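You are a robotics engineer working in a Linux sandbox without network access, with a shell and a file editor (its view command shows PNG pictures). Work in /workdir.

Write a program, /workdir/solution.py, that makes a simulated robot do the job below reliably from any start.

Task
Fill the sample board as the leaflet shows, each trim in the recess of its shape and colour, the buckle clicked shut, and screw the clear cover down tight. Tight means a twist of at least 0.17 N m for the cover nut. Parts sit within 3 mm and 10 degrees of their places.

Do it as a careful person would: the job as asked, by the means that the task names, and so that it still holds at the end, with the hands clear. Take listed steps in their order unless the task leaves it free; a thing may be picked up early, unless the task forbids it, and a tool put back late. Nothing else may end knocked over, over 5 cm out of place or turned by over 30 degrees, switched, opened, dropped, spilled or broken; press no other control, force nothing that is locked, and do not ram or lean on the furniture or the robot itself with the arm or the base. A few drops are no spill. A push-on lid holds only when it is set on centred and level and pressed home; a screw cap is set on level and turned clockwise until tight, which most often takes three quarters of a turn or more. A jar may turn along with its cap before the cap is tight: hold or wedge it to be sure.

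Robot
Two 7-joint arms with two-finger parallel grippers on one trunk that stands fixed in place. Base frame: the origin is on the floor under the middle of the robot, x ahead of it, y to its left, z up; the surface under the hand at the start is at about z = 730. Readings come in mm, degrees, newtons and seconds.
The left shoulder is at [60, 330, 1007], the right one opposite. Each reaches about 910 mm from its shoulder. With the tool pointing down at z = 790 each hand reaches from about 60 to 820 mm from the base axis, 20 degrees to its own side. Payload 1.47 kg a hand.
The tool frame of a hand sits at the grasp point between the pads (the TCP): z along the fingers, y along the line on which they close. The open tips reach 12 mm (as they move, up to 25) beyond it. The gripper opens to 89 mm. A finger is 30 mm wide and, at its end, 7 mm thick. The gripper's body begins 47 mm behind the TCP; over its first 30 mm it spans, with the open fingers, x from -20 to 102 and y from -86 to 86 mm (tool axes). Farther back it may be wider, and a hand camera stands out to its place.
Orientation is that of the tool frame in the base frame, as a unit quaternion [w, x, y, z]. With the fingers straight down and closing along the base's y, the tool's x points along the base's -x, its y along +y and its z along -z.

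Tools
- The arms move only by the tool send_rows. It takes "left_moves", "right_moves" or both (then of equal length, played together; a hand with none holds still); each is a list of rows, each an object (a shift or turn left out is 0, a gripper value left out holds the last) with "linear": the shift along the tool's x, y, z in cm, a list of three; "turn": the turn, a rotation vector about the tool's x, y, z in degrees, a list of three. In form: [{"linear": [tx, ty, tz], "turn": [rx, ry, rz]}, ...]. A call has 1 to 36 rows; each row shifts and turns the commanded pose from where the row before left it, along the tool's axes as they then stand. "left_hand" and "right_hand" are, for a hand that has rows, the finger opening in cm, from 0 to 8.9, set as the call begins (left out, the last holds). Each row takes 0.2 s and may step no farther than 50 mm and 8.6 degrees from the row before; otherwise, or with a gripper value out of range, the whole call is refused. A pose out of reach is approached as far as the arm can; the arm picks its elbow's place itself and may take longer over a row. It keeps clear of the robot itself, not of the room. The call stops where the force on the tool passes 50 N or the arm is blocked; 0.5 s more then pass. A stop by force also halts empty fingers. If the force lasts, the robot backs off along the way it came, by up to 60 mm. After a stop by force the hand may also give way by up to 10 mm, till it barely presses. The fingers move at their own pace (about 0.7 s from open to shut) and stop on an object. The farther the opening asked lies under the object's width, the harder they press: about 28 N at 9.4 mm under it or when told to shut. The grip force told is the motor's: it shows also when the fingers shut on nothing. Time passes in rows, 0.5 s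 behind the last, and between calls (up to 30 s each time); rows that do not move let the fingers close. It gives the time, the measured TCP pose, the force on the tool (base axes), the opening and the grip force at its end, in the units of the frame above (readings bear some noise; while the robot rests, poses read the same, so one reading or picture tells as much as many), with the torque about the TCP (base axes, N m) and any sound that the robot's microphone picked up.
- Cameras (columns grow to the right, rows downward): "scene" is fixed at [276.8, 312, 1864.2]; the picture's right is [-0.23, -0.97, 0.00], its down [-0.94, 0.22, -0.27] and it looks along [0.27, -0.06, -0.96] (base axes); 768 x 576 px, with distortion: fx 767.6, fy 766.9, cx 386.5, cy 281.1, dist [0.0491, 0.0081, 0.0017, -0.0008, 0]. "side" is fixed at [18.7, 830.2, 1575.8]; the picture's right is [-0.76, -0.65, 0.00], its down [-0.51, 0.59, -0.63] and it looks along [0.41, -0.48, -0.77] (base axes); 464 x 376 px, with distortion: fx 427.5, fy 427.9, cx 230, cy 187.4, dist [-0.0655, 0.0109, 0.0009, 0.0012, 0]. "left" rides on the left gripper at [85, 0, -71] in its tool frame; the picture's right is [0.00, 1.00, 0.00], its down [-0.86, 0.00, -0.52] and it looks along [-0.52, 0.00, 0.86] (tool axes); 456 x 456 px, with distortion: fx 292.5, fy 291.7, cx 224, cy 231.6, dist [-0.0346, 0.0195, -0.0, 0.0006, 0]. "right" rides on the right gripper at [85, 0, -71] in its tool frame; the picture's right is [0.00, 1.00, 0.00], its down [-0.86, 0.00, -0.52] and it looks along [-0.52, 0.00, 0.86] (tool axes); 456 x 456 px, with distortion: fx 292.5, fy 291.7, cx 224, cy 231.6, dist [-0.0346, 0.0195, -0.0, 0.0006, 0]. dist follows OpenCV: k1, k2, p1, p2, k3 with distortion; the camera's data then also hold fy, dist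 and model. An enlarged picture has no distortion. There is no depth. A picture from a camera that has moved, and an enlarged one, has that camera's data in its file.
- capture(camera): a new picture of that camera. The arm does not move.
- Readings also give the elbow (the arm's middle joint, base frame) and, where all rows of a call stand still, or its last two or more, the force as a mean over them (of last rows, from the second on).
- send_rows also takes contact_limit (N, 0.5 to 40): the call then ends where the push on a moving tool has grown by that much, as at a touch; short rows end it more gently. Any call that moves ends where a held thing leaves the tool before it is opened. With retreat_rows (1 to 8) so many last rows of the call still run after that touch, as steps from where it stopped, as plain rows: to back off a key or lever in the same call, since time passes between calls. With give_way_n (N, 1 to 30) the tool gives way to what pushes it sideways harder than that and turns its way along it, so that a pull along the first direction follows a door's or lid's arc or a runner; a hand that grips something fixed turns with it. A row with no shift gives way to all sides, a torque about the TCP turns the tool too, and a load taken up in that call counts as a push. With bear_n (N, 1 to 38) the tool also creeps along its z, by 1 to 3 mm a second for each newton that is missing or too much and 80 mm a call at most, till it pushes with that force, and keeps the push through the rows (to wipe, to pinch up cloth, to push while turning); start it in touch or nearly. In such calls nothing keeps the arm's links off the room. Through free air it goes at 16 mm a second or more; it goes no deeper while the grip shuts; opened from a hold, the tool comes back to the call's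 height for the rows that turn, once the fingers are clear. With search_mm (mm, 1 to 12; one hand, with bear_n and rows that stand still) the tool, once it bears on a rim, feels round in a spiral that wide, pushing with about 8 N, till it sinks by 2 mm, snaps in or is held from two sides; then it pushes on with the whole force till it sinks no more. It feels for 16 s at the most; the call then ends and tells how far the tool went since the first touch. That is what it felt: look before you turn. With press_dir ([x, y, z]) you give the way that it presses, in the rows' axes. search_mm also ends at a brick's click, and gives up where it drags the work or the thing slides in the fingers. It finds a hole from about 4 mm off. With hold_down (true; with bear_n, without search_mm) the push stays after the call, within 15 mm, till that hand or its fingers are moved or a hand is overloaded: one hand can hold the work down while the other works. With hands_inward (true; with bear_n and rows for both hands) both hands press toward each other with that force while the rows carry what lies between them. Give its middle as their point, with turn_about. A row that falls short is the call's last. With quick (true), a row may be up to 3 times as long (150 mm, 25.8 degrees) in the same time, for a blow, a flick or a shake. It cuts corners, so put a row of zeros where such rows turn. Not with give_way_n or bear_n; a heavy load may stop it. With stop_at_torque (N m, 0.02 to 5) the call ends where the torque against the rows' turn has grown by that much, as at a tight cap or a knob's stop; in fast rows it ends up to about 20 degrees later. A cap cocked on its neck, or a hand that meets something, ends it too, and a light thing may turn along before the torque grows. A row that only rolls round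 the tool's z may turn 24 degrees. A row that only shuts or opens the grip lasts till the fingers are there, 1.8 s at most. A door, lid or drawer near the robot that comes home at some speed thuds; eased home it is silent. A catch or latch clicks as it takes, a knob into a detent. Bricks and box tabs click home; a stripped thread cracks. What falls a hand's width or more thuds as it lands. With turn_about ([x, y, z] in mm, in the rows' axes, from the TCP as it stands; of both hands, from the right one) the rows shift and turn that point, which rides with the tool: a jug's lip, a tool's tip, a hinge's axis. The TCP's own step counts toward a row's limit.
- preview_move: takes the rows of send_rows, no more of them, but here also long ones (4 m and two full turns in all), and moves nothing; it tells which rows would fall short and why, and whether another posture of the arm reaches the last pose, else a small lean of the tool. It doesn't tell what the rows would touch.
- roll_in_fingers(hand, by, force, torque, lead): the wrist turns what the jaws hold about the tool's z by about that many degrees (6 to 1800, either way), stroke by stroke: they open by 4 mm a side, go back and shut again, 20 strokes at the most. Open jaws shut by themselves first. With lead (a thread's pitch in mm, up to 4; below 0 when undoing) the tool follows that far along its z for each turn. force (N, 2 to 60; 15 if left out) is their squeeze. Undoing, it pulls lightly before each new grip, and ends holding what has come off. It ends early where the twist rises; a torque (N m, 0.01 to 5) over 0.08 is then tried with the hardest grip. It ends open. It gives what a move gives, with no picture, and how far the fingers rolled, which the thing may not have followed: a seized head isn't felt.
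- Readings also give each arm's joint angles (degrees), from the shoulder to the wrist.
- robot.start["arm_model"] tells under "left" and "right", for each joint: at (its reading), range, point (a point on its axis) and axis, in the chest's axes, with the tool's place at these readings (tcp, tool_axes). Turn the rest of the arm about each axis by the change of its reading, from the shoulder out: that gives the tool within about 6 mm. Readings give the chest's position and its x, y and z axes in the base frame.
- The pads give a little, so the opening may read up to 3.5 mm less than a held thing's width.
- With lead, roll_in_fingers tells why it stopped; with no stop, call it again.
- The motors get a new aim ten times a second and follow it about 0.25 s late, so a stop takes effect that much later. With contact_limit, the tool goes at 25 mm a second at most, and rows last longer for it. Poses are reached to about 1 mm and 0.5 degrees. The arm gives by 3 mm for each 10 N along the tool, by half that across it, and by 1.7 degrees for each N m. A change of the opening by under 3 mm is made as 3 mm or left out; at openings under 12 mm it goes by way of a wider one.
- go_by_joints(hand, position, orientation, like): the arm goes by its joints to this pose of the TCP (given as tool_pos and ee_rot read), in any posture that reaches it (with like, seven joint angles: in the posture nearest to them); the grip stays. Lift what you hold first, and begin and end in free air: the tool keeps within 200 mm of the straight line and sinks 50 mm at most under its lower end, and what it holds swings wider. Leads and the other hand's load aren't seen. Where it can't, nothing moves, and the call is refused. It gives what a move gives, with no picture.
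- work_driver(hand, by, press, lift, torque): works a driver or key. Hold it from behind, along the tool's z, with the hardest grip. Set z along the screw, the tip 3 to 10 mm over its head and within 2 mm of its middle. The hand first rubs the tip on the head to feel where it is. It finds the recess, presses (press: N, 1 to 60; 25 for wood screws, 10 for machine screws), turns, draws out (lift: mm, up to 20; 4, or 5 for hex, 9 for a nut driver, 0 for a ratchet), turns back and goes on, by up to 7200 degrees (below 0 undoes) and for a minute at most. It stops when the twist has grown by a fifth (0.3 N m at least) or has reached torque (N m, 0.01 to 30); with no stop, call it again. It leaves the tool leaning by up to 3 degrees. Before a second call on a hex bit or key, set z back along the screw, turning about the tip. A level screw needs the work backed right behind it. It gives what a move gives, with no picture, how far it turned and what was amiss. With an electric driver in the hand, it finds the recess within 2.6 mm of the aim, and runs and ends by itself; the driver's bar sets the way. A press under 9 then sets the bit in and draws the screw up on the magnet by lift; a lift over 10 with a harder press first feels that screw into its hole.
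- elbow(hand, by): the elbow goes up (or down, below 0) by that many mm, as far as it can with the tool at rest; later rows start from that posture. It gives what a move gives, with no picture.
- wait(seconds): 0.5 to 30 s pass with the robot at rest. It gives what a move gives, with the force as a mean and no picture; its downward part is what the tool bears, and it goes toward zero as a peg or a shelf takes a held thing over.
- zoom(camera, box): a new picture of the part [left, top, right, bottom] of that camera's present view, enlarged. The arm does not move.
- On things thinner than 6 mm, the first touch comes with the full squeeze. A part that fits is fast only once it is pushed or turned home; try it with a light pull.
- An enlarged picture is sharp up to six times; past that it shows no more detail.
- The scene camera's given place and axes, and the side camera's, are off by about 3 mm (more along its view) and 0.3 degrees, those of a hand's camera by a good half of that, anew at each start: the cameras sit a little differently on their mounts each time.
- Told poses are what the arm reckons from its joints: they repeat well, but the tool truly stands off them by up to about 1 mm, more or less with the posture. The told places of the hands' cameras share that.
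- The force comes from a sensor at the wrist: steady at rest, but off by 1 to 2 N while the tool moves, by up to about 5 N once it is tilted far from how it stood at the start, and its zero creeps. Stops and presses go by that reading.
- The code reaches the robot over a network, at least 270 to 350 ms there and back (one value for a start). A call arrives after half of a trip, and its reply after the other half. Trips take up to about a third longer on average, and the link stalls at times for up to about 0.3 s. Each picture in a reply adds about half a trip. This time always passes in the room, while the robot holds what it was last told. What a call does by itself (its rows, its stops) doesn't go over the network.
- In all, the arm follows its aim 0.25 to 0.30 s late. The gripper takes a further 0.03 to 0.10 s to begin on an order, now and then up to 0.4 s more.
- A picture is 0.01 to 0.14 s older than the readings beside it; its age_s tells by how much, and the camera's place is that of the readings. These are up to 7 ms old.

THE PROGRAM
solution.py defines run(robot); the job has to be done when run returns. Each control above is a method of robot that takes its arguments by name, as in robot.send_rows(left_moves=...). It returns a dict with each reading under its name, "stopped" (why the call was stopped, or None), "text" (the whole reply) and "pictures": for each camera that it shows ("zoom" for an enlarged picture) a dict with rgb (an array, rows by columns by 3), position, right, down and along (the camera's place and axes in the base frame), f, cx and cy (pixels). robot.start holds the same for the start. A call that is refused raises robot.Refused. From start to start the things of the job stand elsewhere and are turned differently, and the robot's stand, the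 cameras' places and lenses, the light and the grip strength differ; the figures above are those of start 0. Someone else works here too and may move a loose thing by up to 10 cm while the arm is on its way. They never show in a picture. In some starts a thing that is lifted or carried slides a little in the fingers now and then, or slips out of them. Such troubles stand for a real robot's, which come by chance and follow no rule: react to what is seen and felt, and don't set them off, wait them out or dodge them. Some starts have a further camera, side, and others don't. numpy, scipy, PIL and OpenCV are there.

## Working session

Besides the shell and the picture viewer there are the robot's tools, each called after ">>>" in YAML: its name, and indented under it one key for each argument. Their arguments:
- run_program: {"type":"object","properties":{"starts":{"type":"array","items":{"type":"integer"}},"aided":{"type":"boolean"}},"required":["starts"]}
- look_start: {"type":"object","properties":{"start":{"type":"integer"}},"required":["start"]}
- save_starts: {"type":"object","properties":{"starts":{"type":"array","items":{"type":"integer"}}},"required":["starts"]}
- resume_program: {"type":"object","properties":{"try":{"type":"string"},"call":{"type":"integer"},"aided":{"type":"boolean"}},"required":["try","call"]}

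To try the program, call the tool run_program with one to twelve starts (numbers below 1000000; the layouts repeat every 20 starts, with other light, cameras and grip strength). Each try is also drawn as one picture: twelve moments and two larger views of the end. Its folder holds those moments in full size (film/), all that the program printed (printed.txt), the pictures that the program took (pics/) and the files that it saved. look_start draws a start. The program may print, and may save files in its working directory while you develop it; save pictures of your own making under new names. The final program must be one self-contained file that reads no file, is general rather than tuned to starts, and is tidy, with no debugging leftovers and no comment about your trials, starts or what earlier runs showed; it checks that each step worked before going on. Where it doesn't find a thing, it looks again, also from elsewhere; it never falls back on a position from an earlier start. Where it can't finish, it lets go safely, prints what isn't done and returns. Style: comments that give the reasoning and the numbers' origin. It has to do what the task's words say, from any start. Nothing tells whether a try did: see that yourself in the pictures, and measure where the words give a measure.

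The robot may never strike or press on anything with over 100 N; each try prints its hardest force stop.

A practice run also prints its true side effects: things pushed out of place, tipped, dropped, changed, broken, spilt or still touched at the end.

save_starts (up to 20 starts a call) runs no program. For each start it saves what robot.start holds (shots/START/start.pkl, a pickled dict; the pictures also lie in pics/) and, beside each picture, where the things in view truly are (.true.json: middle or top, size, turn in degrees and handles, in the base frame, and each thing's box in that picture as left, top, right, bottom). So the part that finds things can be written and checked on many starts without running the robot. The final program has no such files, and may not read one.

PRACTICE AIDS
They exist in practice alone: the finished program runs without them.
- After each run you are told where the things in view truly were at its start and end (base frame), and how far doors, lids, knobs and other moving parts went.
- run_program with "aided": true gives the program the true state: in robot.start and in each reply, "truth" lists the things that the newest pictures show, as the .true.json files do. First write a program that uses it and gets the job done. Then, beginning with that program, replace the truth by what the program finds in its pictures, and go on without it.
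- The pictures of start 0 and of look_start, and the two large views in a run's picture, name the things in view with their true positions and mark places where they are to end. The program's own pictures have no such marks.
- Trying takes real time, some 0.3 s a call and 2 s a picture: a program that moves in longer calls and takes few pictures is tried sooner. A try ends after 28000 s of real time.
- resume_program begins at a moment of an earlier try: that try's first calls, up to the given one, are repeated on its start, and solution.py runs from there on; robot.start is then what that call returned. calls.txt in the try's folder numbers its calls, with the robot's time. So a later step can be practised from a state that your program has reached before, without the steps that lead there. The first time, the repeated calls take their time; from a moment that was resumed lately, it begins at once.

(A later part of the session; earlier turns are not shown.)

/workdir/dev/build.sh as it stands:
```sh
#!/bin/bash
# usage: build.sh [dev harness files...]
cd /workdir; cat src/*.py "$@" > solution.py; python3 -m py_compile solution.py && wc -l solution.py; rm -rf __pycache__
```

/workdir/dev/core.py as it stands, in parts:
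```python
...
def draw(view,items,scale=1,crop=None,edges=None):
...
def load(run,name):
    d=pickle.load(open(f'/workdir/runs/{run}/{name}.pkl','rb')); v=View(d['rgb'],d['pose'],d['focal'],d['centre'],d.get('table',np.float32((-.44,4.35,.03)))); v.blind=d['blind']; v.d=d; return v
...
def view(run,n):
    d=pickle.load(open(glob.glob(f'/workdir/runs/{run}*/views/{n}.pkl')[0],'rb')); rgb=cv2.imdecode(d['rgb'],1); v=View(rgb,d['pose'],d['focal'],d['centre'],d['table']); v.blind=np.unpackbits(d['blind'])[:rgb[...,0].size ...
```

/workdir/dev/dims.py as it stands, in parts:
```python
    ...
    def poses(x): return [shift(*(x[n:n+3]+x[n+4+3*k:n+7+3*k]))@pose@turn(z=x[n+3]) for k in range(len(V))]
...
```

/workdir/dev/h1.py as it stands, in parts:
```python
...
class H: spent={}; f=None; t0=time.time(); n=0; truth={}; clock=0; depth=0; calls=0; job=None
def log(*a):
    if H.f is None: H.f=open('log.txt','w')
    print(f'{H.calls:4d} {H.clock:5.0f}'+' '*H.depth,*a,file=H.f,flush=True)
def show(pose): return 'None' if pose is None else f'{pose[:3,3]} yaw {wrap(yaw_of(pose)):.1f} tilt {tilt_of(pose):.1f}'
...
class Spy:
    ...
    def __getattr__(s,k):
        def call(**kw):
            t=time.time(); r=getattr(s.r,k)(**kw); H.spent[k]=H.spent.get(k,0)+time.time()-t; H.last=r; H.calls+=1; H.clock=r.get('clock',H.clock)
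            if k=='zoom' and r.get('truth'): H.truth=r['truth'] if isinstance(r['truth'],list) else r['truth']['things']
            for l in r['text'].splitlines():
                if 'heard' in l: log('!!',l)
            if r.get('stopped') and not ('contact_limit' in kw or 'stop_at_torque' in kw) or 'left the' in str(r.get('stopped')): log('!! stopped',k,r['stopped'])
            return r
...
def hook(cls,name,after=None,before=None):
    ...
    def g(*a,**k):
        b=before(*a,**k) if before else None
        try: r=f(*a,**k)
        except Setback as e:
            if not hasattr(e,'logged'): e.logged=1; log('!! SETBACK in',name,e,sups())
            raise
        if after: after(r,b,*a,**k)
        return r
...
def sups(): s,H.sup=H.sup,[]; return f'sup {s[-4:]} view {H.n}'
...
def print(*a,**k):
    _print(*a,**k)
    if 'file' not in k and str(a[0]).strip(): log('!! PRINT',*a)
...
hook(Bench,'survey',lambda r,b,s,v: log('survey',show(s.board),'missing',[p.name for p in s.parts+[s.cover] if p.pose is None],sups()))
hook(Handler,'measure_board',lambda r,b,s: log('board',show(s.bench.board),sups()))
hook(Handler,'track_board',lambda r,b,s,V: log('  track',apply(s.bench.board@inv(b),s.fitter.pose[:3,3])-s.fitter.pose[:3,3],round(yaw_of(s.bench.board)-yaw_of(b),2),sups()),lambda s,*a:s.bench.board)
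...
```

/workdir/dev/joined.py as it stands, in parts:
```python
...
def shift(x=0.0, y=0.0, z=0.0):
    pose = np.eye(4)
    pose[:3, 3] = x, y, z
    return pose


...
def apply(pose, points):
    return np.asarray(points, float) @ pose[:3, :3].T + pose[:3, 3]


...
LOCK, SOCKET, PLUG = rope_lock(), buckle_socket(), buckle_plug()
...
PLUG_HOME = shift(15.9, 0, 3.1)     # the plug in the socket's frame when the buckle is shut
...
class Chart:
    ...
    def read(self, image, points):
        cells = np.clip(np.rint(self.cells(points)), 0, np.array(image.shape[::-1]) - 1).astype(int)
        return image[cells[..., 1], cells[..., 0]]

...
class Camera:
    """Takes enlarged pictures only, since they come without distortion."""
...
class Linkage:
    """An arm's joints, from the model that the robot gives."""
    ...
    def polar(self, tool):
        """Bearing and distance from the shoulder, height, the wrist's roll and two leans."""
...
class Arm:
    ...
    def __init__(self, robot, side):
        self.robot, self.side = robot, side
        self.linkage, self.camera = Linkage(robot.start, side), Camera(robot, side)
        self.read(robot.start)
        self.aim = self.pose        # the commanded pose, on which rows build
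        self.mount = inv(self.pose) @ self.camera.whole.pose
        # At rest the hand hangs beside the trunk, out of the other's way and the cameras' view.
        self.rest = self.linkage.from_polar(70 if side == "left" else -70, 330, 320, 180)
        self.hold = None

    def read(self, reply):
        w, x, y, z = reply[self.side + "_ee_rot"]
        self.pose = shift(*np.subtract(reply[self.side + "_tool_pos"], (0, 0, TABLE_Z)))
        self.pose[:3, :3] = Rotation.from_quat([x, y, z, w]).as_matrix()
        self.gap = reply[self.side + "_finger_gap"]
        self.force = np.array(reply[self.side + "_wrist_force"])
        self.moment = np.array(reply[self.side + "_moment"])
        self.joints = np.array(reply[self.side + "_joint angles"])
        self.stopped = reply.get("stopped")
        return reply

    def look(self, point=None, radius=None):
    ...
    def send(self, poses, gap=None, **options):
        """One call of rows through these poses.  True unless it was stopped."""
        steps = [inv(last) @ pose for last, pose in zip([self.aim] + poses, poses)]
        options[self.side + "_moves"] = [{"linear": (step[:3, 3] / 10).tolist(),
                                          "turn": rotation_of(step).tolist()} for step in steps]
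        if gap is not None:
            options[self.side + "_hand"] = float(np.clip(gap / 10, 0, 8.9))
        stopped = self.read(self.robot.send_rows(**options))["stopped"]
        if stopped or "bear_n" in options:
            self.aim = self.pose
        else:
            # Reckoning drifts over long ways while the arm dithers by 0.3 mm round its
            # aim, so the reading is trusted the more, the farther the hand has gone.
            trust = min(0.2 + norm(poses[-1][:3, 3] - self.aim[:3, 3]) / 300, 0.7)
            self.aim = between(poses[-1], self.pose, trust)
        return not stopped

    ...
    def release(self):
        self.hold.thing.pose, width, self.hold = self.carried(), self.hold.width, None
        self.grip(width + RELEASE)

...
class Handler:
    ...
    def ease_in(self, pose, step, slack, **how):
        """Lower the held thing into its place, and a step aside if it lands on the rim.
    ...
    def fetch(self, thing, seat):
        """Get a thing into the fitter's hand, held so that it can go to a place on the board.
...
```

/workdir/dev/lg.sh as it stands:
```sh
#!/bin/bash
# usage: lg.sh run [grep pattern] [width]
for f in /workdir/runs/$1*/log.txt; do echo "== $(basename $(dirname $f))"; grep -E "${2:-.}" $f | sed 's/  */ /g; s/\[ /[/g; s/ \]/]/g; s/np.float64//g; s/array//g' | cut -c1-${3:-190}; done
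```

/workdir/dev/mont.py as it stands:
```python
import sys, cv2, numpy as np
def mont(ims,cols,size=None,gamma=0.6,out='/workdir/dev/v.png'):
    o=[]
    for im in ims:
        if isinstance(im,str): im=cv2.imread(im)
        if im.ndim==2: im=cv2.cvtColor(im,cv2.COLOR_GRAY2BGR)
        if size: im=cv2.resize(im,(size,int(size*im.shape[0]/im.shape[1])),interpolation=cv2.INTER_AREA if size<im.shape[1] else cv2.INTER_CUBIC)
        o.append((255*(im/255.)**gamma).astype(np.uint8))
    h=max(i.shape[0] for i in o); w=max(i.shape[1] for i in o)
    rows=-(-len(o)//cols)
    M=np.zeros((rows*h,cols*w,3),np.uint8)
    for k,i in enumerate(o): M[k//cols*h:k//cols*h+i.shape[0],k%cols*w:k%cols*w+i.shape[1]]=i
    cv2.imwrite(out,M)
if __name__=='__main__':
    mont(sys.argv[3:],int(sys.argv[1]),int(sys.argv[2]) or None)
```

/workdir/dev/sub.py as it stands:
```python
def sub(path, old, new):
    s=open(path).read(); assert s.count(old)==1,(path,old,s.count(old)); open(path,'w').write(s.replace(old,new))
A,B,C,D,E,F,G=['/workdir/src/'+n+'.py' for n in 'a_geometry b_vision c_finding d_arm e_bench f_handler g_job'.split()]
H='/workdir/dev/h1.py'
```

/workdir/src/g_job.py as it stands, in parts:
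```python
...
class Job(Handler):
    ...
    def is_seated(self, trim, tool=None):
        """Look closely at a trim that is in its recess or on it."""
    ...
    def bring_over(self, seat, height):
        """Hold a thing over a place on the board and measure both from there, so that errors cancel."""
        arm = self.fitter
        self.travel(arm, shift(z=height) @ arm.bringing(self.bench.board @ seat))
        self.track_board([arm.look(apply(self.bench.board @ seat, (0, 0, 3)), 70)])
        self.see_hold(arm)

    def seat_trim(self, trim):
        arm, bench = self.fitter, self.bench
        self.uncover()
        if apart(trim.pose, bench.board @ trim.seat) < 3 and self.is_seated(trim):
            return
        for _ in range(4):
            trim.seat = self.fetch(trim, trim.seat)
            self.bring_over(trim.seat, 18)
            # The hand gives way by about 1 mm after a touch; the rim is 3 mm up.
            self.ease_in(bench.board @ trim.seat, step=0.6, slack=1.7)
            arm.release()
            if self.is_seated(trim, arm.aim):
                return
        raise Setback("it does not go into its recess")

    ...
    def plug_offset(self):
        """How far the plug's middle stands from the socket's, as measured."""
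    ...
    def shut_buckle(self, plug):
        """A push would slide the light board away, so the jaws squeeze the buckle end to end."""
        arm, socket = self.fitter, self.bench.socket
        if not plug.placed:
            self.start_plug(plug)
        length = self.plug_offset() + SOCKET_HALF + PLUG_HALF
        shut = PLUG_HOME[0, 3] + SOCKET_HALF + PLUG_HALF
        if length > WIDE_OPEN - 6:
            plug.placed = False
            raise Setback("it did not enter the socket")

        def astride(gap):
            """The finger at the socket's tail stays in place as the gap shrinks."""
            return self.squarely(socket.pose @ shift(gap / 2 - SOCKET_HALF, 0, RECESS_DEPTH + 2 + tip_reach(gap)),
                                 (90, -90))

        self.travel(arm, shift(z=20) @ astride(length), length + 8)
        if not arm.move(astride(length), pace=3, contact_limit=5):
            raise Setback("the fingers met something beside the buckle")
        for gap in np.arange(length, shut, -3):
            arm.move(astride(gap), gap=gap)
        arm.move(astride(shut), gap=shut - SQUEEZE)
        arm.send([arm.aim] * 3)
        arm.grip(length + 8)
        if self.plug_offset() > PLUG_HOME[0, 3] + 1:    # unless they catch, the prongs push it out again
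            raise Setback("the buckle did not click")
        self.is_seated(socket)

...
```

```bash
cd /workdir && dev/lg.sh 023 "SEATED|plug offset" 170; cat dev/core.py dev/vw.py dev/e3.py
```

```text
== 023_start41
 59 144 SEATED buckle socket [-0.68 -0.06 -0.48] yaw -0.2 tilt 0.3 truth err [0.81 0.7 0.17] -0 tilt 90 sup [0.64] view 15
 101 244 plug offset 17.7 gap before (32.0, 28.4, ([-0.1, 0. , 0.6])) [17.53 0.26 3.03] yaw -0.3 tilt 2.1 sup [0.62, 0.73] view 25
 112 263 plug offset 15.93 gap before (58.8, 28.0, ([-0.2, 0.1, -0.1])) [15.38 0.35 2.55] yaw 0.5 tilt 0.5 sup [0.65, 0.59] view 27
 116 272 SEATED buckle socket [-0.11 0.6 -0.07] yaw -0.2 tilt 1.7 truth err [0.32 -0.52 0.27] -0 tilt 90 sup [0.7] view 29
== 023_start43
 58 132 SEATED buckle socket [0.21 -0.16 0.16] yaw 0.5 tilt 0.5 truth err [-2.17 0.78 -0.64] -0 tilt 90 sup [0.86] view 15
 82 180 plug offset 17.29 gap before (31.9, 26.9, ([-0.1, 0.1, 0.4])) [17.61 0.11 2.97] yaw -0.1 tilt 1.2 sup [0.65, 0.74] view 22
 93 198 plug offset 15.99 gap before (59.2, 26.6, ([0.1, 0.4, 2.7])) [15.01 -0.23 2.6] yaw 0.1 tilt 1.2 sup [0.71, 0.71] view 24
 97 207 SEATED buckle socket [-0.36 -0.24 0.15] yaw -0.5 tilt 0.6 truth err [-1.95 0.3 -0.42] -1 tilt 90 sup [0.8] view 26
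== 023_start46
 70 162 SEATED buckle socket [0.98 -0.24 -0.17] yaw -0.0 tilt 1.0 truth err [-0.71 0.59 0.33] 0 tilt 90 sup [0.85] view 18
== 023_start47
 83 165 SEATED buckle socket [0.38 -0.37 -0.75] yaw 1.0 tilt 0.7 truth err [0.54 -0.27 0.73] -0 tilt 90 sup [0.77] view 22
 125 266 plug offset 18.36 gap before (31.9, 27.6, ([-0.1, -0.5, 0.1])) [18.12 -0.08 2.73] yaw 0.0 tilt 0.8 sup [0.66, 0.77] view 32
 136 285 plug offset 16.0 gap before (58.8, 27.8, ([1.4, -0.4, 1.9])) [16.51 -0.4 2.93] yaw 0.2 tilt 1.7 sup [0.68, 0.65] view 34
 140 294 SEATED buckle socket [0.82 -0.38 -0.36] yaw 0.2 tilt 1.8 truth err [0.37 -1.55 0.87] 0 tilt 90 sup [0.76] view 36
== 023_start53
 111 207 SEATED buckle socket [-0.32 0.07 -0.09] yaw -0.3 tilt 1.6 truth err [-0.61 -0.16 -0.11] -0 tilt 90 sup [0.65] view 29
 135 256 plug offset 18.45 gap before (31.8, 28.3, ([0.1, -0.3, 0.5])) [18.55 -0.06 3.64] yaw 0.2 tilt 1.6 sup [0.67, 0.63] view 36
 146 275 plug offset 16.1 gap before (58.8, 27.9, ([0.5, -2.5, 0.6])) [14.94 -0.69 2.6] yaw 1.6 tilt 0.5 sup [0.65, 0.53] view 38
 150 285 SEATED buckle socket [-0.26 -0.03 -0.07] yaw 0.8 tilt 2.4 truth err [0.4 0.78 0.24] 1 tilt 90 sup [0.66] view 40
== 023_start55
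 59 137 SEATED buckle socket [0.12 -0.64 -0.07] yaw 0.2 tilt 1.4 truth err [0.88 -0.9 0.44] 0 tilt 90 sup [0.67] view 15
 101 239 plug offset 17.41 gap before (32.0, 24.7, ([0.4, 0.2, 0.6])) [17.37 -0.53 2.63] yaw -0.3 tilt 0.6 sup [0.59, 0.76] view 25
 112 258 plug offset 15.84 gap before (59.3, 24.8, ([0.3, -1.3, 2.3])) [15.97 -0.67 2.67] yaw -0.1 tilt 1.3 sup [0.65, 0.63] view 27
 116 266 SEATED buckle socket [0.71 -0.7 -0.2] yaw 0.1 tilt 1.1 truth err [0.35 -1. 0.12] -0 tilt 90 sup [0.77] view 29
== 023_start58
 55 120 SEATED buckle socket [0.65 -0.05 -0.3] yaw 0.8 tilt 0.6 truth err [-0.15 -0.43 0.45] -0 tilt 90 sup [0.81] view 15
 79 166 plug offset 18.6 gap before (31.8, 27.7, ([0.7, 0.4, 1.])) [18.62 -0.01 2.9] yaw -0.3 tilt 1.8 sup [0.67, 0.76] view 22
 90 183 plug offset 15.9 gap before (59.2, 28.2, ([0.3, -0.2, 2.2])) [16.31 0.1 3.09] yaw -0.1 tilt 1.0 sup [0.73, 0.72] view 24
 94 192 SEATED buckle socket [0.79 0.06 -0.14] yaw -0.2 tilt 0.5 truth err [0. -0.89 0.25] -0 tilt 90 sup [0.81] view 26
== 023_start59
 56 127 SEATED buckle socket [0.44 0.11 -0.61] yaw -0.3 tilt 0.7 truth err [0.74 -0.33 -0.1] -0 tilt 90 sup [0.73] view 15
 98 227 plug offset 16.82 gap before (31.8, 28.0, ([0.3, 0.1, 0.7])) [17.38 0.48 2.54] yaw -0.2 tilt 1.8 sup [0.63, 0.73] view 25
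 109 244 plug offset 15.87 gap before (58.8, 26.9, ([0.3, 0.9, 2.7])) [15.86 0.23 2.31] yaw 0.3 tilt 1.1 sup [0.68, 0.65] view 27
 113 253 SEATED buckle socket [0.82 0.23 -0.23] yaw 0.3 tilt 1.1 truth err [0.63 -0.12 0.45] 0 tilt 90 sup [0.69] view 29
import glob,sys,pickle,json,time
sys.path.insert(0,'/workdir/dev')
exec(compile(''.join(open(f).read() for f in sorted(glob.glob('/workdir/src/*.py'))),'/workdir/dev/joined.py','exec'))
open('/workdir/dev/joined.py','w').write(''.join(open(f).read() for f in sorted(glob.glob('/workdir/src/*.py'))))
from mont import mont
np.set_printoptions(precision=2,suppress=True,linewidth=200)
def draw(view,items,scale=1,crop=None,edges=None):
    im=(255*(view.rgb/255.)**.6).astype(np.uint8)[:,:,::-1]; o=np.zeros(2)
    if crop is not None:
        c=view.project(crop[0]); r=int(crop[1]/view.pixel_size(crop[0])); o=np.rint(c)-r
        im=cv2.getRectSubPix(np.ascontiguousarray(im),(2*r+1,2*r+1),tuple(np.rint(c))); scale=crop[2]/(2*r+1)
    im=cv2.resize(im,None,fx=scale,fy=scale,interpolation=cv2.INTER_CUBIC if scale>1 else cv2.INTER_AREA)
    for shape,pose in items:
        p,n=(edges or visible_edges)(view,shape,pose)
        for u in (view.project(apply(pose,p))-o+.5)*scale-.5:
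            if abs(u).max()<1e4: cv2.circle(im,tuple(np.rint(u*16).astype(int)),14,(0,0,255),-1,cv2.LINE_AA,4)
    return im
def show(pose): return f'{pose[:3,3]} yaw {wrap(yaw_of(pose)):.1f} tilt {tilt_of(pose):.1f}'
def oldview(run,name):
    pic=list(pickle.load(open(f'/workdir/runs/{run}/{name}.pkl','rb'))['pictures'].values())[0]
    D0=np.load('/workdir/dev/ba.npy')[:6]+np.array([0,.517,-.856,0,0,0])*5.8
    T=shift(*(pic['position']-[0,0,730])); T[:3,:3]=Rotation.from_matrix(np.array([pic['right'],pic['down'],pic['along']]).T).as_matrix()
    return View(pic['rgb'],T@shift(*D0[:3])@turn(*D0[3:]),pic['f'],(pic['cx'],pic['cy']))
def load(run,name):
    d=pickle.load(open(f'/workdir/runs/{run}/{name}.pkl','rb')); v=View(d['rgb'],d['pose'],d['focal'],d['centre'],d.get('table',np.float32((-.44,4.35,.03)))); v.blind=d['blind']; v.d=d; return v
def blinded(view,im):
    c,_=cv2.findContours(cv2.resize(view.blind.astype(np.uint8),im.shape[1::-1],interpolation=cv2.INTER_NEAREST),cv2.RETR_LIST,cv2.CHAIN_APPROX_SIMPLE)
    return cv2.drawContours(np.ascontiguousarray(im),c,-1,(0,255,255),1)

def view(run,n):
    d=pickle.load(open(glob.glob(f'/workdir/runs/{run}*/views/{n}.pkl')[0],'rb')); rgb=cv2.imdecode(d['rgb'],1); v=View(rgb,d['pose'],d['focal'],d['centre'],d['table']); v.blind=np.unpackbits(d['blind'])[:rgb[...,0].size].reshape(rgb.shape[:2])>0; v.d=d; return v
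# usage: vw.py run name n1 n2 ... : draws views with the named thing's pose as known at the time
exec(open('/workdir/dev/core.py').read())
run,name=sys.argv[1:3]; b=Bench(); T={t.name:t for t in b.parts+[b.cover]}; ims=[]
for n in sys.argv[3:]:
    v=view(run,n); p=v.d['poses'].get(name)
    if v.d['held'] is not None: p=v.d['tool']@v.d['held']
    it=[(T[name].shape,p)] if p is not None and name in T else []
    ims.append(draw(v,it,456/v.size[1] if v.size[1]<1000 else .4))
mont(ims,min(len(ims),3),gamma=1)
def prepare(job):
    b=job.bench
    job.steps={t:job.steps[t] for t in (b.socket,b.plug)}
TRIES=3
```

```bash
cd /workdir && cat > dev/f1.py <<'E'
exec(open('/workdir/dev/core.py').read())
ims=[]
for run,n,m in (('023_start53',13,14),('023_start53',20,21),('023_start47',13,14),('023_start43',15,16),('023_start43',14,16),('023_start41',15,16)):
    v=view(run,n); p=view(run,m).d['poses']['buckle socket']
    if v.d['held'] is not None: p=v.d['tool']@v.d['held']
    ims.append(draw(v,[],crop=(apply(p,SOCKET.middle),32,500)))
mont(ims,3,gamma=1)
E
python3 dev/f1.py
```

```text
(no output)
```

View /workdir/dev/v.png

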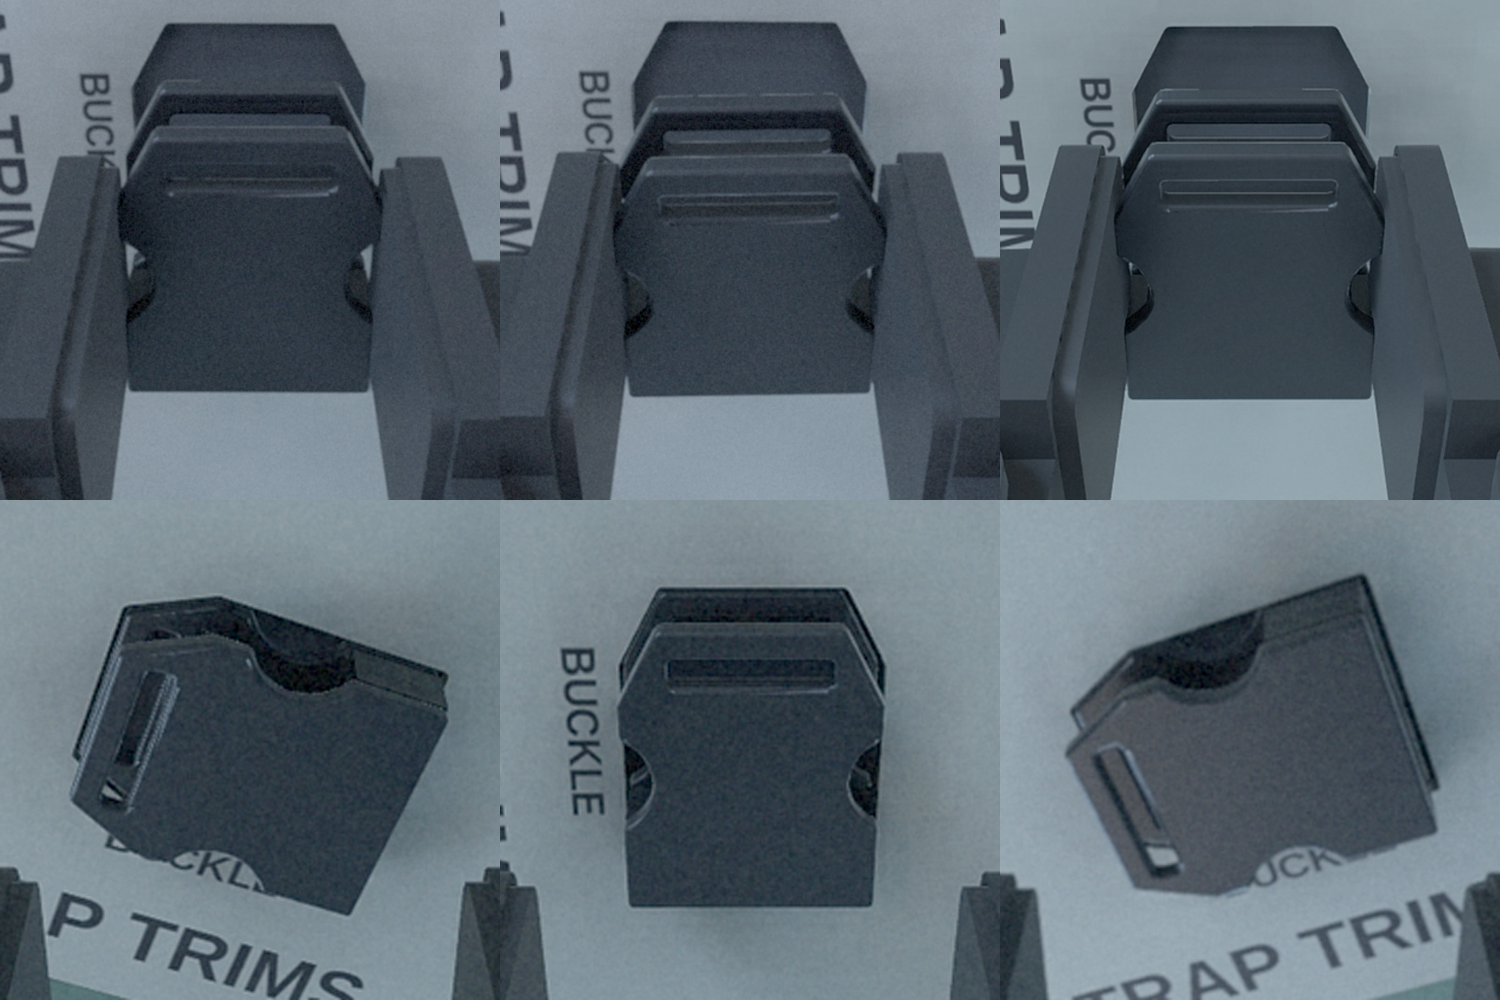

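```bash
cd /workdir && dev/lg.sh 023 "heard" 200 | head -8; grep -h "heard" runs/0[012]*/log.txt runs/0*/printed.txt 2>/dev/null | sed 's/.*heard/heard/' | cut -c1-80 | sort | uniq -c | sort -rn | head; python3 -c "
import pickle
d=pickle.load(open('shots/0/start.pkl','rb')); print(d.keys()); print(d['arm_model']['left']['range'])"
```

```text
== 023_start41
 105 253 !! heard: snap
== 023_start43
 86 188 !! heard: snap
== 023_start46
== 023_start47
 129 275 !! heard: snap
== 023_start53
      9 heard: snap
dict_keys(['stopped', 'text', 'clock', 'left_tool_pos', 'left_ee_rot', 'left_wrist_force', 'left_moment', 'left_finger_gap', 'left_grip_force', 'left_joint angles', 'left_elbow', 'right_tool_pos', 'right_ee_rot', 'right_wrist_force', 'right_moment', 'right_finger_gap', 'right_grip_force', 'right_joint angles', 'right_elbow', 'chest position', 'chest axes', 'pictures', 'arm_model'])
[[-175.0, 175.0], [-116.0, 118.0], [-175.0, 175.0], [-3.0, 181.0], [-175.0, 175.0], [-95.0, 178.0], [-175.0, 175.0]]
```

```bash
cd /workdir && cat > /tmp/p.py <<'E'
exec(open('/workdir/dev/sub.py').read())
sub(D,'''        self.linkage, self.camera = Linkage(robot.start, side), Camera(robot, side)
''','''        self.linkage, self.camera = Linkage(robot.start, side), Camera(robot, side)
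        self.sounds = ""
''')
sub(D,'''        self.stopped = reply.get("stopped")
''','''        self.stopped = reply.get("stopped")
        self.sounds += "".join(line for line in reply["text"].splitlines() if line.startswith("heard"))
''')
sub(D,'''        if stopped or "bear_n" in options:
            self.aim = self.pose
''','''        if stopped or norm((self.pose - poses[-1])[:3, 3]) > 5:
            self.aim = self.pose
''')
sub(G,'''        for gap in np.arange(length, shut, -3):
''','''        arm.sounds = ""
        for gap in np.arange(length, shut, -3):
''')
sub(G,'''        if self.plug_offset() > PLUG_HOME[0, 3] + 1:    # unless they catch, the prongs push it out again
''','''        # Unless they catch, the prongs push the plug out again by 1 to 2.5 mm.
        if self.plug_offset() > PLUG_HOME[0, 3] + (1.0 if "snap" in arm.sounds else 0.35):
''')
sub(G,'''        for _ in range(4):
            trim.seat = self.fetch(trim, trim.seat)
            self.bring_over(trim.seat, 18)
            # The hand gives way by about 1 mm after a touch; the rim is 3 mm up.
            self.ease_in(bench.board @ trim.seat, step=0.6, slack=1.7)
            arm.release()
            if self.is_seated(trim, arm.aim):
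                return
''','''        allowance = shift()
        for _ in range(4):
            trim.seat = self.fetch(trim, trim.seat)
            self.bring_over(trim.seat, 18)
            # The hand gives way by about 1 mm after a touch; the rim is 3 mm up.
            self.ease_in(allowance @ bench.board @ trim.seat, step=0.6, slack=1.5)
            arm.release()
            if self.is_seated(trim, arm.aim):
                return
            # Next time, aim a little away from the side on which it has caught.
            allowance = shift(*np.clip((bench.board @ trim.seat - trim.pose)[:2, 3] / 3, -0.5, 0.5))
''')
sub(H,'''            if r.get('stopped') and not''','''            known=('clock','left_','right_','chest','heard','stopped','picture')
            odd=[l for l in r['text'].splitlines() if l.strip() and not l.startswith(known)]
            if odd and k=='send_rows' and not r.get('stopped'): log('!! text',odd)
            if r.get('stopped') and not''')
sub(H,'''e.logged=1; log('!! SETBACK in',name,e,sups())''','''
                e.logged=1; log('!! SETBACK in',name,e,sups())
                if name=='pass_over': log('!! goal',show(a[2]),'at',show(a[1].pose),a[1].joints,'polar',a[1].linkage.polar(a[2]),repr(H.last['text'][:300]))''')
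sub(H,'''hook(Handler,'measure_board',''','''hook(Handler,'pass_over')
hook(Handler,'measure_board',''')
E
python3 /tmp/p.py && sed -i 's/if not hasattr(e,.logged.): $/if not hasattr(e,"logged"):/' dev/h1.py && dev/build.sh dev/h1.py
```

```text
1995 solution.py
```

>>> run_program:
  starts: [40,41,42,43,44,45,46,47]
  aided: true

```text
start 40: the program ran to its end; ended at 884 s after 488 calls; force stops 0; side effects: none; picture: runs/024_start40/film.png
truly, at the start (base frame, mm): sample rope lock middle [346.0, 138.0, 736.0], turned -75.0 degrees; sample rope lock middle [406.0, 9.0, 736.0], turned 149.0 degrees; sample rope lock middle [334.0, 34.0, 736.0], turned -130.0 degrees; sample rope lock middle [524.0, -184.0, 736.0], turned 56.0 degrees; sample rope lock middle [738.0, 49.0, 736.0], turned 119.0 degrees; narrow ladder buckle middle [508.0, -7.0, 753.0], turned -88.0 degrees; medium ladder buckle middle [510.0, -67.0, 753.0], turned -88.0 degrees; wide ladder buckle middle [506.0, 68.0, 753.0], turned -88.0 degrees; narrow strap ring middle [571.0, 79.0, 752.0], turned -88.0 degrees; medium strap ring middle [575.0, -66.0, 752.0], turned -88.0 degrees; wide strap ring middle [573.0, 9.0, 752.0], turned -88.0 degrees; barrel toggle middle [443.0, -93.0, 743.0], turned -92.0 degrees; barrel toggle middle [312.0, 226.0, 743.0], turned 136.0 degrees; barrel toggle middle [367.0, -145.0, 743.0], turned 98.0 degrees; buckle socket middle [396.0, -77.0, 737.0], turned 11.0 degrees; board cover middle [539.0, 604.0, 743.0], turned 3.0 degrees
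truly, at the end (base frame, mm): sample rope lock middle [589.0, 400.0, 748.0], turned -91.0 degrees; sample rope lock middle [587.0, 350.0, 748.0], turned -90.0 degrees; sample rope lock middle [588.0, 300.0, 748.0], turned -89.0 degrees; sample rope lock middle [588.0, 251.0, 748.0], turned -90.0 degrees; sample rope lock middle [589.0, 201.0, 748.0], turned -90.0 degrees; narrow ladder buckle middle [527.0, 418.0, 746.0], turned -90.0 degrees; medium ladder buckle middle [527.0, 381.0, 746.0], turned -90.0 degrees; wide ladder buckle middle [527.0, 334.0, 746.0], turned -90.0 degrees; narrow strap ring middle [527.0, 278.0, 745.0], turned -90.0 degrees; medium strap ring middle [527.0, 238.0, 745.0], turned -91.0 degrees; wide strap ring middle [573.0, 9.0, 752.0], turned -88.0 degrees; barrel toggle middle [457.0, 404.0, 755.0], turned 90.0 degrees; barrel toggle middle [457.0, 366.0, 755.0], turned 90.0 degrees; barrel toggle middle [458.0, 328.0, 755.0], turned 90.0 degrees; buckle socket middle [457.0, 258.0, 749.0], turned 0.0 degrees; board cover middle [539.0, 604.0, 743.0], turned 3.0 degrees

start 41: the program ran to its end; ended at 1689 s after 903 calls; force stops 0; side effects: none; picture: runs/024_start41/film.png
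truly, at the start (base frame, mm): sample rope lock middle [226.0, -8.0, 736.0], turned 114.0 degrees; sample rope lock middle [346.0, -265.0, 736.0], turned 96.0 degrees; sample rope lock middle [316.0, -168.0, 736.0], turned -29.0 degrees; sample rope lock middle [262.0, -337.0, 736.0], turned -152.0 degrees; sample rope lock middle [299.0, -57.0, 736.0], turned 68.0 degrees; narrow ladder buckle middle [417.0, -152.0, 753.0], turned -87.0 degrees; medium ladder buckle middle [420.0, -212.0, 753.0], turned -87.0 degrees; wide ladder buckle middle [412.0, -77.0, 753.0], turned -87.0 degrees; narrow strap ring middle [476.0, -64.0, 752.0], turned -87.0 degrees; medium strap ring middle [485.0, -208.0, 752.0], turned -87.0 degrees; wide strap ring middle [481.0, -133.0, 752.0], turned -87.0 degrees; barrel toggle middle [252.0, -137.0, 743.0], turned -36.0 degrees; barrel toggle middle [322.0, -27.0, 743.0], turned -14.0 degrees; barrel toggle middle [316.0, -239.0, 743.0], turned -150.0 degrees; buckle socket middle [244.0, -168.0, 737.0], turned 7.0 degrees; board cover middle [379.0, 447.0, 743.0], turned 3.0 degrees
truly, at the end (base frame, mm): sample rope lock middle [489.0, 252.0, 748.0], turned -90.0 degrees; sample rope lock middle [488.0, 202.0, 748.0], turned -91.0 degrees; sample rope lock middle [488.0, 152.0, 748.0], turned -90.0 degrees; sample rope lock middle [488.0, 102.0, 748.0], turned -90.0 degrees; sample rope lock middle [488.0, 52.0, 748.0], turned -89.0 degrees; narrow ladder buckle middle [427.0, 270.0, 746.0], turned -90.0 degrees; medium ladder buckle middle [427.0, 231.0, 746.0], turned -90.0 degrees; wide ladder buckle middle [426.0, 185.0, 746.0], turned -90.0 degrees; narrow strap ring middle [426.0, 129.0, 745.0], turned -91.0 degrees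; medium strap ring middle [426.0, 89.0, 745.0], turned -91.0 degrees; wide strap ring middle [427.0, 41.0, 745.0], turned -90.0 degrees; barrel toggle middle [356.0, 256.0, 755.0], turned -91.0 degrees; barrel toggle middle [356.0, 218.0, 755.0], turned -90.0 degrees; barrel toggle middle [356.0, 180.0, 755.0], turned 88.0 degrees; buckle socket middle [357.0, 109.0, 749.0], turned 0.0 degrees; board cover middle [415.0, 152.0, 783.0], turned 90.0 degrees

start 42: the program ran to its end; ended at 1134 s after 612 calls; force stops 0; side effects: none; picture: runs/024_start42/film.png
truly, at the start (base frame, mm): sample rope lock middle [261.0, -213.0, 736.0], turned 34.0 degrees; sample rope lock middle [223.0, 212.0, 736.0], turned 153.0 degrees; sample rope lock middle [250.0, -35.0, 736.0], turned -179.0 degrees; sample rope lock middle [247.0, 97.0, 736.0], turned 161.0 degrees; sample rope lock middle [316.0, -100.0, 736.0], turned -66.0 degrees; narrow ladder buckle middle [402.0, -58.0, 753.0], turned -85.0 degrees; medium ladder buckle middle [407.0, -117.0, 753.0], turned -85.0 degrees; wide ladder buckle middle [396.0, 17.0, 753.0], turned -85.0 degrees; narrow strap ring middle [460.0, 32.0, 752.0], turned -85.0 degrees; medium strap ring middle [472.0, -112.0, 752.0], turned -85.0 degrees; wide strap ring middle [466.0, -38.0, 752.0], turned -85.0 degrees; barrel toggle middle [567.0, -89.0, 743.0], turned -72.0 degrees; barrel toggle middle [590.0, -168.0, 743.0], turned 56.0 degrees; barrel toggle middle [339.0, -202.0, 743.0], turned -142.0 degrees; buckle socket middle [238.0, -114.0, 737.0], turned -18.0 degrees; board cover middle [414.0, 539.0, 743.0], turned 5.0 degrees
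truly, at the end (base frame, mm): sample rope lock middle [489.0, 351.0, 748.0], turned -90.0 degrees; sample rope lock middle [488.0, 301.0, 748.0], turned -90.0 degrees; sample rope lock middle [489.0, 251.0, 748.0], turned -90.0 degrees; sample rope lock middle [488.0, 201.0, 748.0], turned -90.0 degrees; sample rope lock middle [489.0, 150.0, 748.0], turned -91.0 degrees; narrow ladder buckle middle [426.0, 368.0, 746.0], turned -90.0 degrees; medium ladder buckle middle [427.0, 331.0, 746.0], turned -89.0 degrees; wide ladder buckle middle [427.0, 283.0, 746.0], turned -90.0 degrees; narrow strap ring middle [427.0, 229.0, 745.0], turned -90.0 degrees; medium strap ring middle [427.0, 188.0, 745.0], turned -91.0 degrees; wide strap ring middle [426.0, 139.0, 745.0], turned -90.0 degrees; barrel toggle middle [567.0, -89.0, 743.0], turned -72.0 degrees; barrel toggle middle [357.0, 316.0, 755.0], turned 89.0 degrees; barrel toggle middle [357.0, 278.0, 755.0], turned 90.0 degrees; buckle socket middle [357.0, 208.0, 749.0], turned 0.0 degrees; board cover middle [414.0, 539.0, 743.0], turned 5.0 degrees

start 43: the program ran to its end; ended at 1647 s after 821 calls; force stops 0; side effects: none; picture: runs/024_start43/film.png
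truly, at the start (base frame, mm): sample rope lock middle [480.0, -216.0, 736.0], turned 80.0 degrees; sample rope lock middle [361.0, -212.0, 736.0], turned 128.0 degrees; sample rope lock middle [223.0, 120.0, 736.0], turned 125.0 degrees; sample rope lock middle [275.0, -242.0, 736.0], turned 48.0 degrees; sample rope lock middle [240.0, 24.0, 736.0], turned 55.0 degrees; narrow ladder buckle middle [394.0, -40.0, 753.0], turned -94.0 degrees; medium ladder buckle middle [390.0, -100.0, 753.0], turned -94.0 degrees; wide ladder buckle middle [399.0, 34.0, 753.0], turned -94.0 degrees; narrow strap ring middle [464.0, 40.0, 752.0], turned -94.0 degrees; medium strap ring middle [454.0, -105.0, 752.0], turned -94.0 degrees; wide strap ring middle [460.0, -30.0, 752.0], turned -94.0 degrees; barrel toggle middle [256.0, -10.0, 743.0], turned -154.0 degrees; barrel toggle middle [613.0, -92.0, 743.0], turned -45.0 degrees; barrel toggle middle [580.0, 53.0, 743.0], turned -180.0 degrees; buckle socket middle [247.0, -130.0, 737.0], turned -14.0 degrees; board cover middle [421.0, 539.0, 743.0], turned -7.0 degrees
truly, at the end (base frame, mm): sample rope lock middle [488.0, 349.0, 748.0], turned -90.0 degrees; sample rope lock middle [486.0, 299.0, 748.0], turned -91.0 degrees; sample rope lock middle [486.0, 249.0, 748.0], turned -90.0 degrees; sample rope lock middle [486.0, 199.0, 748.0], turned -91.0 degrees; sample rope lock middle [485.0, 149.0, 748.0], turned -90.0 degrees; narrow ladder buckle middle [426.0, 367.0, 746.0], turned -90.0 degrees; medium ladder buckle middle [425.0, 330.0, 746.0], turned -91.0 degrees; wide ladder buckle middle [425.0, 282.0, 746.0], turned -91.0 degrees; narrow strap ring middle [425.0, 227.0, 745.0], turned -91.0 degrees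; medium strap ring middle [424.0, 187.0, 745.0], turned -91.0 degrees; wide strap ring middle [424.0, 138.0, 745.0], turned -90.0 degrees; barrel toggle middle [355.0, 355.0, 755.0], turned 87.0 degrees; barrel toggle middle [355.0, 317.0, 755.0], turned 89.0 degrees; barrel toggle middle [355.0, 278.0, 755.0], turned 89.0 degrees; buckle socket middle [354.0, 209.0, 749.0], turned -1.0 degrees; board cover middle [413.0, 250.0, 783.0], turned -90.0 degrees

start 44: the program ran to its end; ended at 1482 s after 749 calls; force stops 0; side effects: none; picture: runs/024_start44/film.png
truly, at the start (base frame, mm): sample rope lock middle [402.0, 140.0, 736.0], turned -158.0 degrees; sample rope lock middle [759.0, -119.0, 736.0], turned 90.0 degrees; sample rope lock middle [398.0, -37.0, 736.0], turned -20.0 degrees; sample rope lock middle [375.0, 33.0, 736.0], turned 88.0 degrees; sample rope lock middle [540.0, -222.0, 736.0], turned 86.0 degrees; narrow ladder buckle middle [545.0, -50.0, 753.0], turned -90.0 degrees; medium ladder buckle middle [545.0, -110.0, 753.0], turned -90.0 degrees; wide ladder buckle middle [545.0, 25.0, 753.0], turned -90.0 degrees; narrow strap ring middle [610.0, 35.0, 752.0], turned -90.0 degrees; medium strap ring middle [610.0, -110.0, 752.0], turned -90.0 degrees; wide strap ring middle [610.0, -35.0, 752.0], turned -90.0 degrees; barrel toggle middle [465.0, 32.0, 743.0], turned -107.0 degrees; barrel toggle middle [390.0, 83.0, 743.0], turned 49.0 degrees; barrel toggle middle [496.0, -79.0, 743.0], turned -99.0 degrees; buckle socket middle [420.0, -154.0, 737.0], turned 16.0 degrees; board cover middle [584.0, 568.0, 743.0], turned 1.0 degrees
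truly, at the end (base frame, mm): sample rope lock middle [638.0, 351.0, 748.0], turned -91.0 degrees; sample rope lock middle [638.0, 300.0, 748.0], turned -90.0 degrees; sample rope lock middle [638.0, 251.0, 748.0], turned -90.0 degrees; sample rope lock middle [638.0, 200.0, 748.0], turned -90.0 degrees; sample rope lock middle [638.0, 151.0, 748.0], turned -89.0 degrees; narrow ladder buckle middle [576.0, 369.0, 746.0], turned -90.0 degrees; medium ladder buckle middle [576.0, 330.0, 746.0], turned -90.0 degrees; wide ladder buckle middle [576.0, 283.0, 746.0], turned -90.0 degrees; narrow strap ring middle [577.0, 228.0, 745.0], turned -91.0 degrees; medium strap ring middle [576.0, 188.0, 745.0], turned -90.0 degrees; wide strap ring middle [577.0, 139.0, 745.0], turned -90.0 degrees; barrel toggle middle [507.0, 354.0, 755.0], turned 91.0 degrees; barrel toggle middle [507.0, 316.0, 755.0], turned -89.0 degrees; barrel toggle middle [507.0, 278.0, 755.0], turned -90.0 degrees; buckle socket middle [506.0, 208.0, 749.0], turned 0.0 degrees; board cover middle [565.0, 250.0, 783.0], turned 90.0 degrees

start 45: the program ran to its end; ended at 1362 s after 667 calls; force stops 0; side effects: none; picture: runs/024_start45/film.png
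truly, at the start (base frame, mm): sample rope lock middle [361.0, -44.0, 736.0], turned -135.0 degrees; sample rope lock middle [326.0, 63.0, 736.0], turned -172.0 degrees; sample rope lock middle [367.0, -134.0, 736.0], turned 176.0 degrees; sample rope lock middle [347.0, -328.0, 736.0], turned 75.0 degrees; sample rope lock middle [598.0, -341.0, 736.0], turned -168.0 degrees; narrow ladder buckle middle [476.0, -148.0, 753.0], turned -89.0 degrees; medium ladder buckle middle [477.0, -208.0, 753.0], turned -89.0 degrees; wide ladder buckle middle [476.0, -73.0, 753.0], turned -89.0 degrees; narrow strap ring middle [541.0, -62.0, 752.0], turned -89.0 degrees; medium strap ring middle [542.0, -207.0, 752.0], turned -89.0 degrees; wide strap ring middle [541.0, -132.0, 752.0], turned -89.0 degrees; barrel toggle middle [672.0, 177.0, 743.0], turned 80.0 degrees; barrel toggle middle [678.0, 98.0, 743.0], turned 117.0 degrees; barrel toggle middle [679.0, -237.0, 743.0], turned 79.0 degrees; buckle socket middle [334.0, -211.0, 737.0], turned 1.0 degrees; board cover middle [486.0, 461.0, 743.0], turned -15.0 degrees
truly, at the end (base frame, mm): sample rope lock middle [589.0, 251.0, 748.0], turned 89.0 degrees; sample rope lock middle [589.0, 200.0, 748.0], turned -90.0 degrees; sample rope lock middle [589.0, 151.0, 748.0], turned -90.0 degrees; sample rope lock middle [589.0, 100.0, 748.0], turned -90.0 degrees; sample rope lock middle [588.0, 50.0, 748.0], turned -89.0 degrees; narrow ladder buckle middle [527.0, 268.0, 746.0], turned -90.0 degrees; medium ladder buckle middle [527.0, 231.0, 746.0], turned -90.0 degrees; wide ladder buckle middle [527.0, 184.0, 746.0], turned -90.0 degrees; narrow strap ring middle [527.0, 129.0, 745.0], turned -91.0 degrees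; medium strap ring middle [527.0, 88.0, 745.0], turned -91.0 degrees; wide strap ring middle [527.0, 39.0, 745.0], turned -90.0 degrees; barrel toggle middle [458.0, 255.0, 755.0], turned -88.0 degrees; barrel toggle middle [458.0, 216.0, 755.0], turned 91.0 degrees; barrel toggle middle [371.0, -230.0, 743.0], turned 153.0 degrees; buckle socket middle [457.0, 108.0, 749.0], turned 0.0 degrees; board cover middle [486.0, 461.0, 743.0], turned -15.0 degrees

start 46: the program ran to its end; ended at 1650 s after 752 calls; force stops 0; side effects: none; picture: runs/024_start46/film.png
truly, at the start (base frame, mm): sample rope lock middle [339.0, -37.0, 736.0], turned 124.0 degrees; sample rope lock middle [362.0, -398.0, 736.0], turned -85.0 degrees; sample rope lock middle [393.0, -133.0, 736.0], turned -89.0 degrees; sample rope lock middle [444.0, -255.0, 736.0], turned -104.0 degrees; sample rope lock middle [523.0, -359.0, 736.0], turned -11.0 degrees; narrow ladder buckle middle [531.0, -198.0, 753.0], turned -89.0 degrees; medium ladder buckle middle [531.0, -258.0, 753.0], turned -89.0 degrees; wide ladder buckle middle [530.0, -123.0, 753.0], turned -89.0 degrees; narrow strap ring middle [594.0, -113.0, 752.0], turned -89.0 degrees; medium strap ring middle [596.0, -258.0, 752.0], turned -89.0 degrees; wide strap ring middle [595.0, -183.0, 752.0], turned -89.0 degrees; barrel toggle middle [331.0, -245.0, 757.0], turned -143.0 degrees; barrel toggle middle [304.0, -119.0, 743.0], turned 79.0 degrees; barrel toggle middle [670.0, -159.0, 755.0], turned 40.0 degrees; buckle socket middle [325.0, -230.0, 737.0], turned -8.0 degrees; board cover middle [552.0, 429.0, 743.0], turned 0.0 degrees
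truly, at the end (base frame, mm): sample rope lock middle [588.0, 200.0, 748.0], turned -90.0 degrees; sample rope lock middle [588.0, 151.0, 748.0], turned -90.0 degrees; sample rope lock middle [589.0, 101.0, 748.0], turned -90.0 degrees; sample rope lock middle [588.0, 51.0, 748.0], turned -90.0 degrees; sample rope lock middle [588.0, 1.0, 748.0], turned -89.0 degrees; narrow ladder buckle middle [527.0, 219.0, 746.0], turned -90.0 degrees; medium ladder buckle middle [527.0, 180.0, 746.0], turned -90.0 degrees; wide ladder buckle middle [527.0, 133.0, 746.0], turned -90.0 degrees; narrow strap ring middle [527.0, 79.0, 745.0], turned -90.0 degrees; medium strap ring middle [527.0, 37.0, 745.0], turned -91.0 degrees; wide strap ring middle [527.0, -11.0, 745.0], turned -90.0 degrees; barrel toggle middle [395.0, -180.0, 743.0], turned -102.0 degrees; barrel toggle middle [457.0, 167.0, 755.0], turned -90.0 degrees; barrel toggle middle [446.0, -130.0, 743.0], turned 162.0 degrees; buckle socket middle [457.0, 59.0, 749.0], turned 0.0 degrees; board cover middle [552.0, 429.0, 743.0], turned 0.0 degrees

start 47: the program ran to its end; ended at 1640 s after 848 calls; force stops 0; side effects: none; picture: runs/024_start47/film.png
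truly, at the start (base frame, mm): sample rope lock middle [396.0, -33.0, 736.0], turned 30.0 degrees; sample rope lock middle [389.0, -217.0, 736.0], turned -79.0 degrees; sample rope lock middle [623.0, -250.0, 736.0], turned 176.0 degrees; sample rope lock middle [759.0, -58.0, 736.0], turned -76.0 degrees; sample rope lock middle [466.0, -126.0, 736.0], turned -34.0 degrees; narrow ladder buckle middle [545.0, -50.0, 753.0], turned -90.0 degrees; medium ladder buckle middle [545.0, -110.0, 753.0], turned -90.0 degrees; wide ladder buckle middle [545.0, 25.0, 753.0], turned -90.0 degrees; narrow strap ring middle [610.0, 35.0, 752.0], turned -90.0 degrees; medium strap ring middle [610.0, -110.0, 752.0], turned -90.0 degrees; wide strap ring middle [610.0, -35.0, 752.0], turned -90.0 degrees; barrel toggle middle [722.0, -14.0, 738.0], turned 111.0 degrees; barrel toggle middle [392.0, 153.0, 743.0], turned 178.0 degrees; barrel toggle middle [717.0, 279.0, 743.0], turned 10.0 degrees; buckle socket middle [384.0, -132.0, 737.0], turned -7.0 degrees; board cover middle [528.0, 563.0, 743.0], turned -4.0 degrees
truly, at the end (base frame, mm): sample rope lock middle [639.0, 351.0, 748.0], turned -90.0 degrees; sample rope lock middle [639.0, 300.0, 748.0], turned -90.0 degrees; sample rope lock middle [639.0, 251.0, 748.0], turned -90.0 degrees; sample rope lock middle [638.0, 201.0, 748.0], turned -90.0 degrees; sample rope lock middle [639.0, 151.0, 748.0], turned -90.0 degrees; narrow ladder buckle middle [578.0, 369.0, 746.0], turned -90.0 degrees; medium ladder buckle middle [577.0, 331.0, 746.0], turned -90.0 degrees; wide ladder buckle middle [577.0, 284.0, 746.0], turned -90.0 degrees; narrow strap ring middle [577.0, 229.0, 745.0], turned -91.0 degrees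; medium strap ring middle [577.0, 188.0, 745.0], turned -90.0 degrees; wide strap ring middle [577.0, 140.0, 745.0], turned -90.0 degrees; barrel toggle middle [507.0, 355.0, 755.0], turned -90.0 degrees; barrel toggle middle [507.0, 317.0, 755.0], turned 89.0 degrees; barrel toggle middle [507.0, 279.0, 755.0], turned -91.0 degrees; buckle socket middle [507.0, 209.0, 749.0], turned 0.0 degrees; board cover middle [565.0, 250.0, 783.0], turned -90.0 degrees
```

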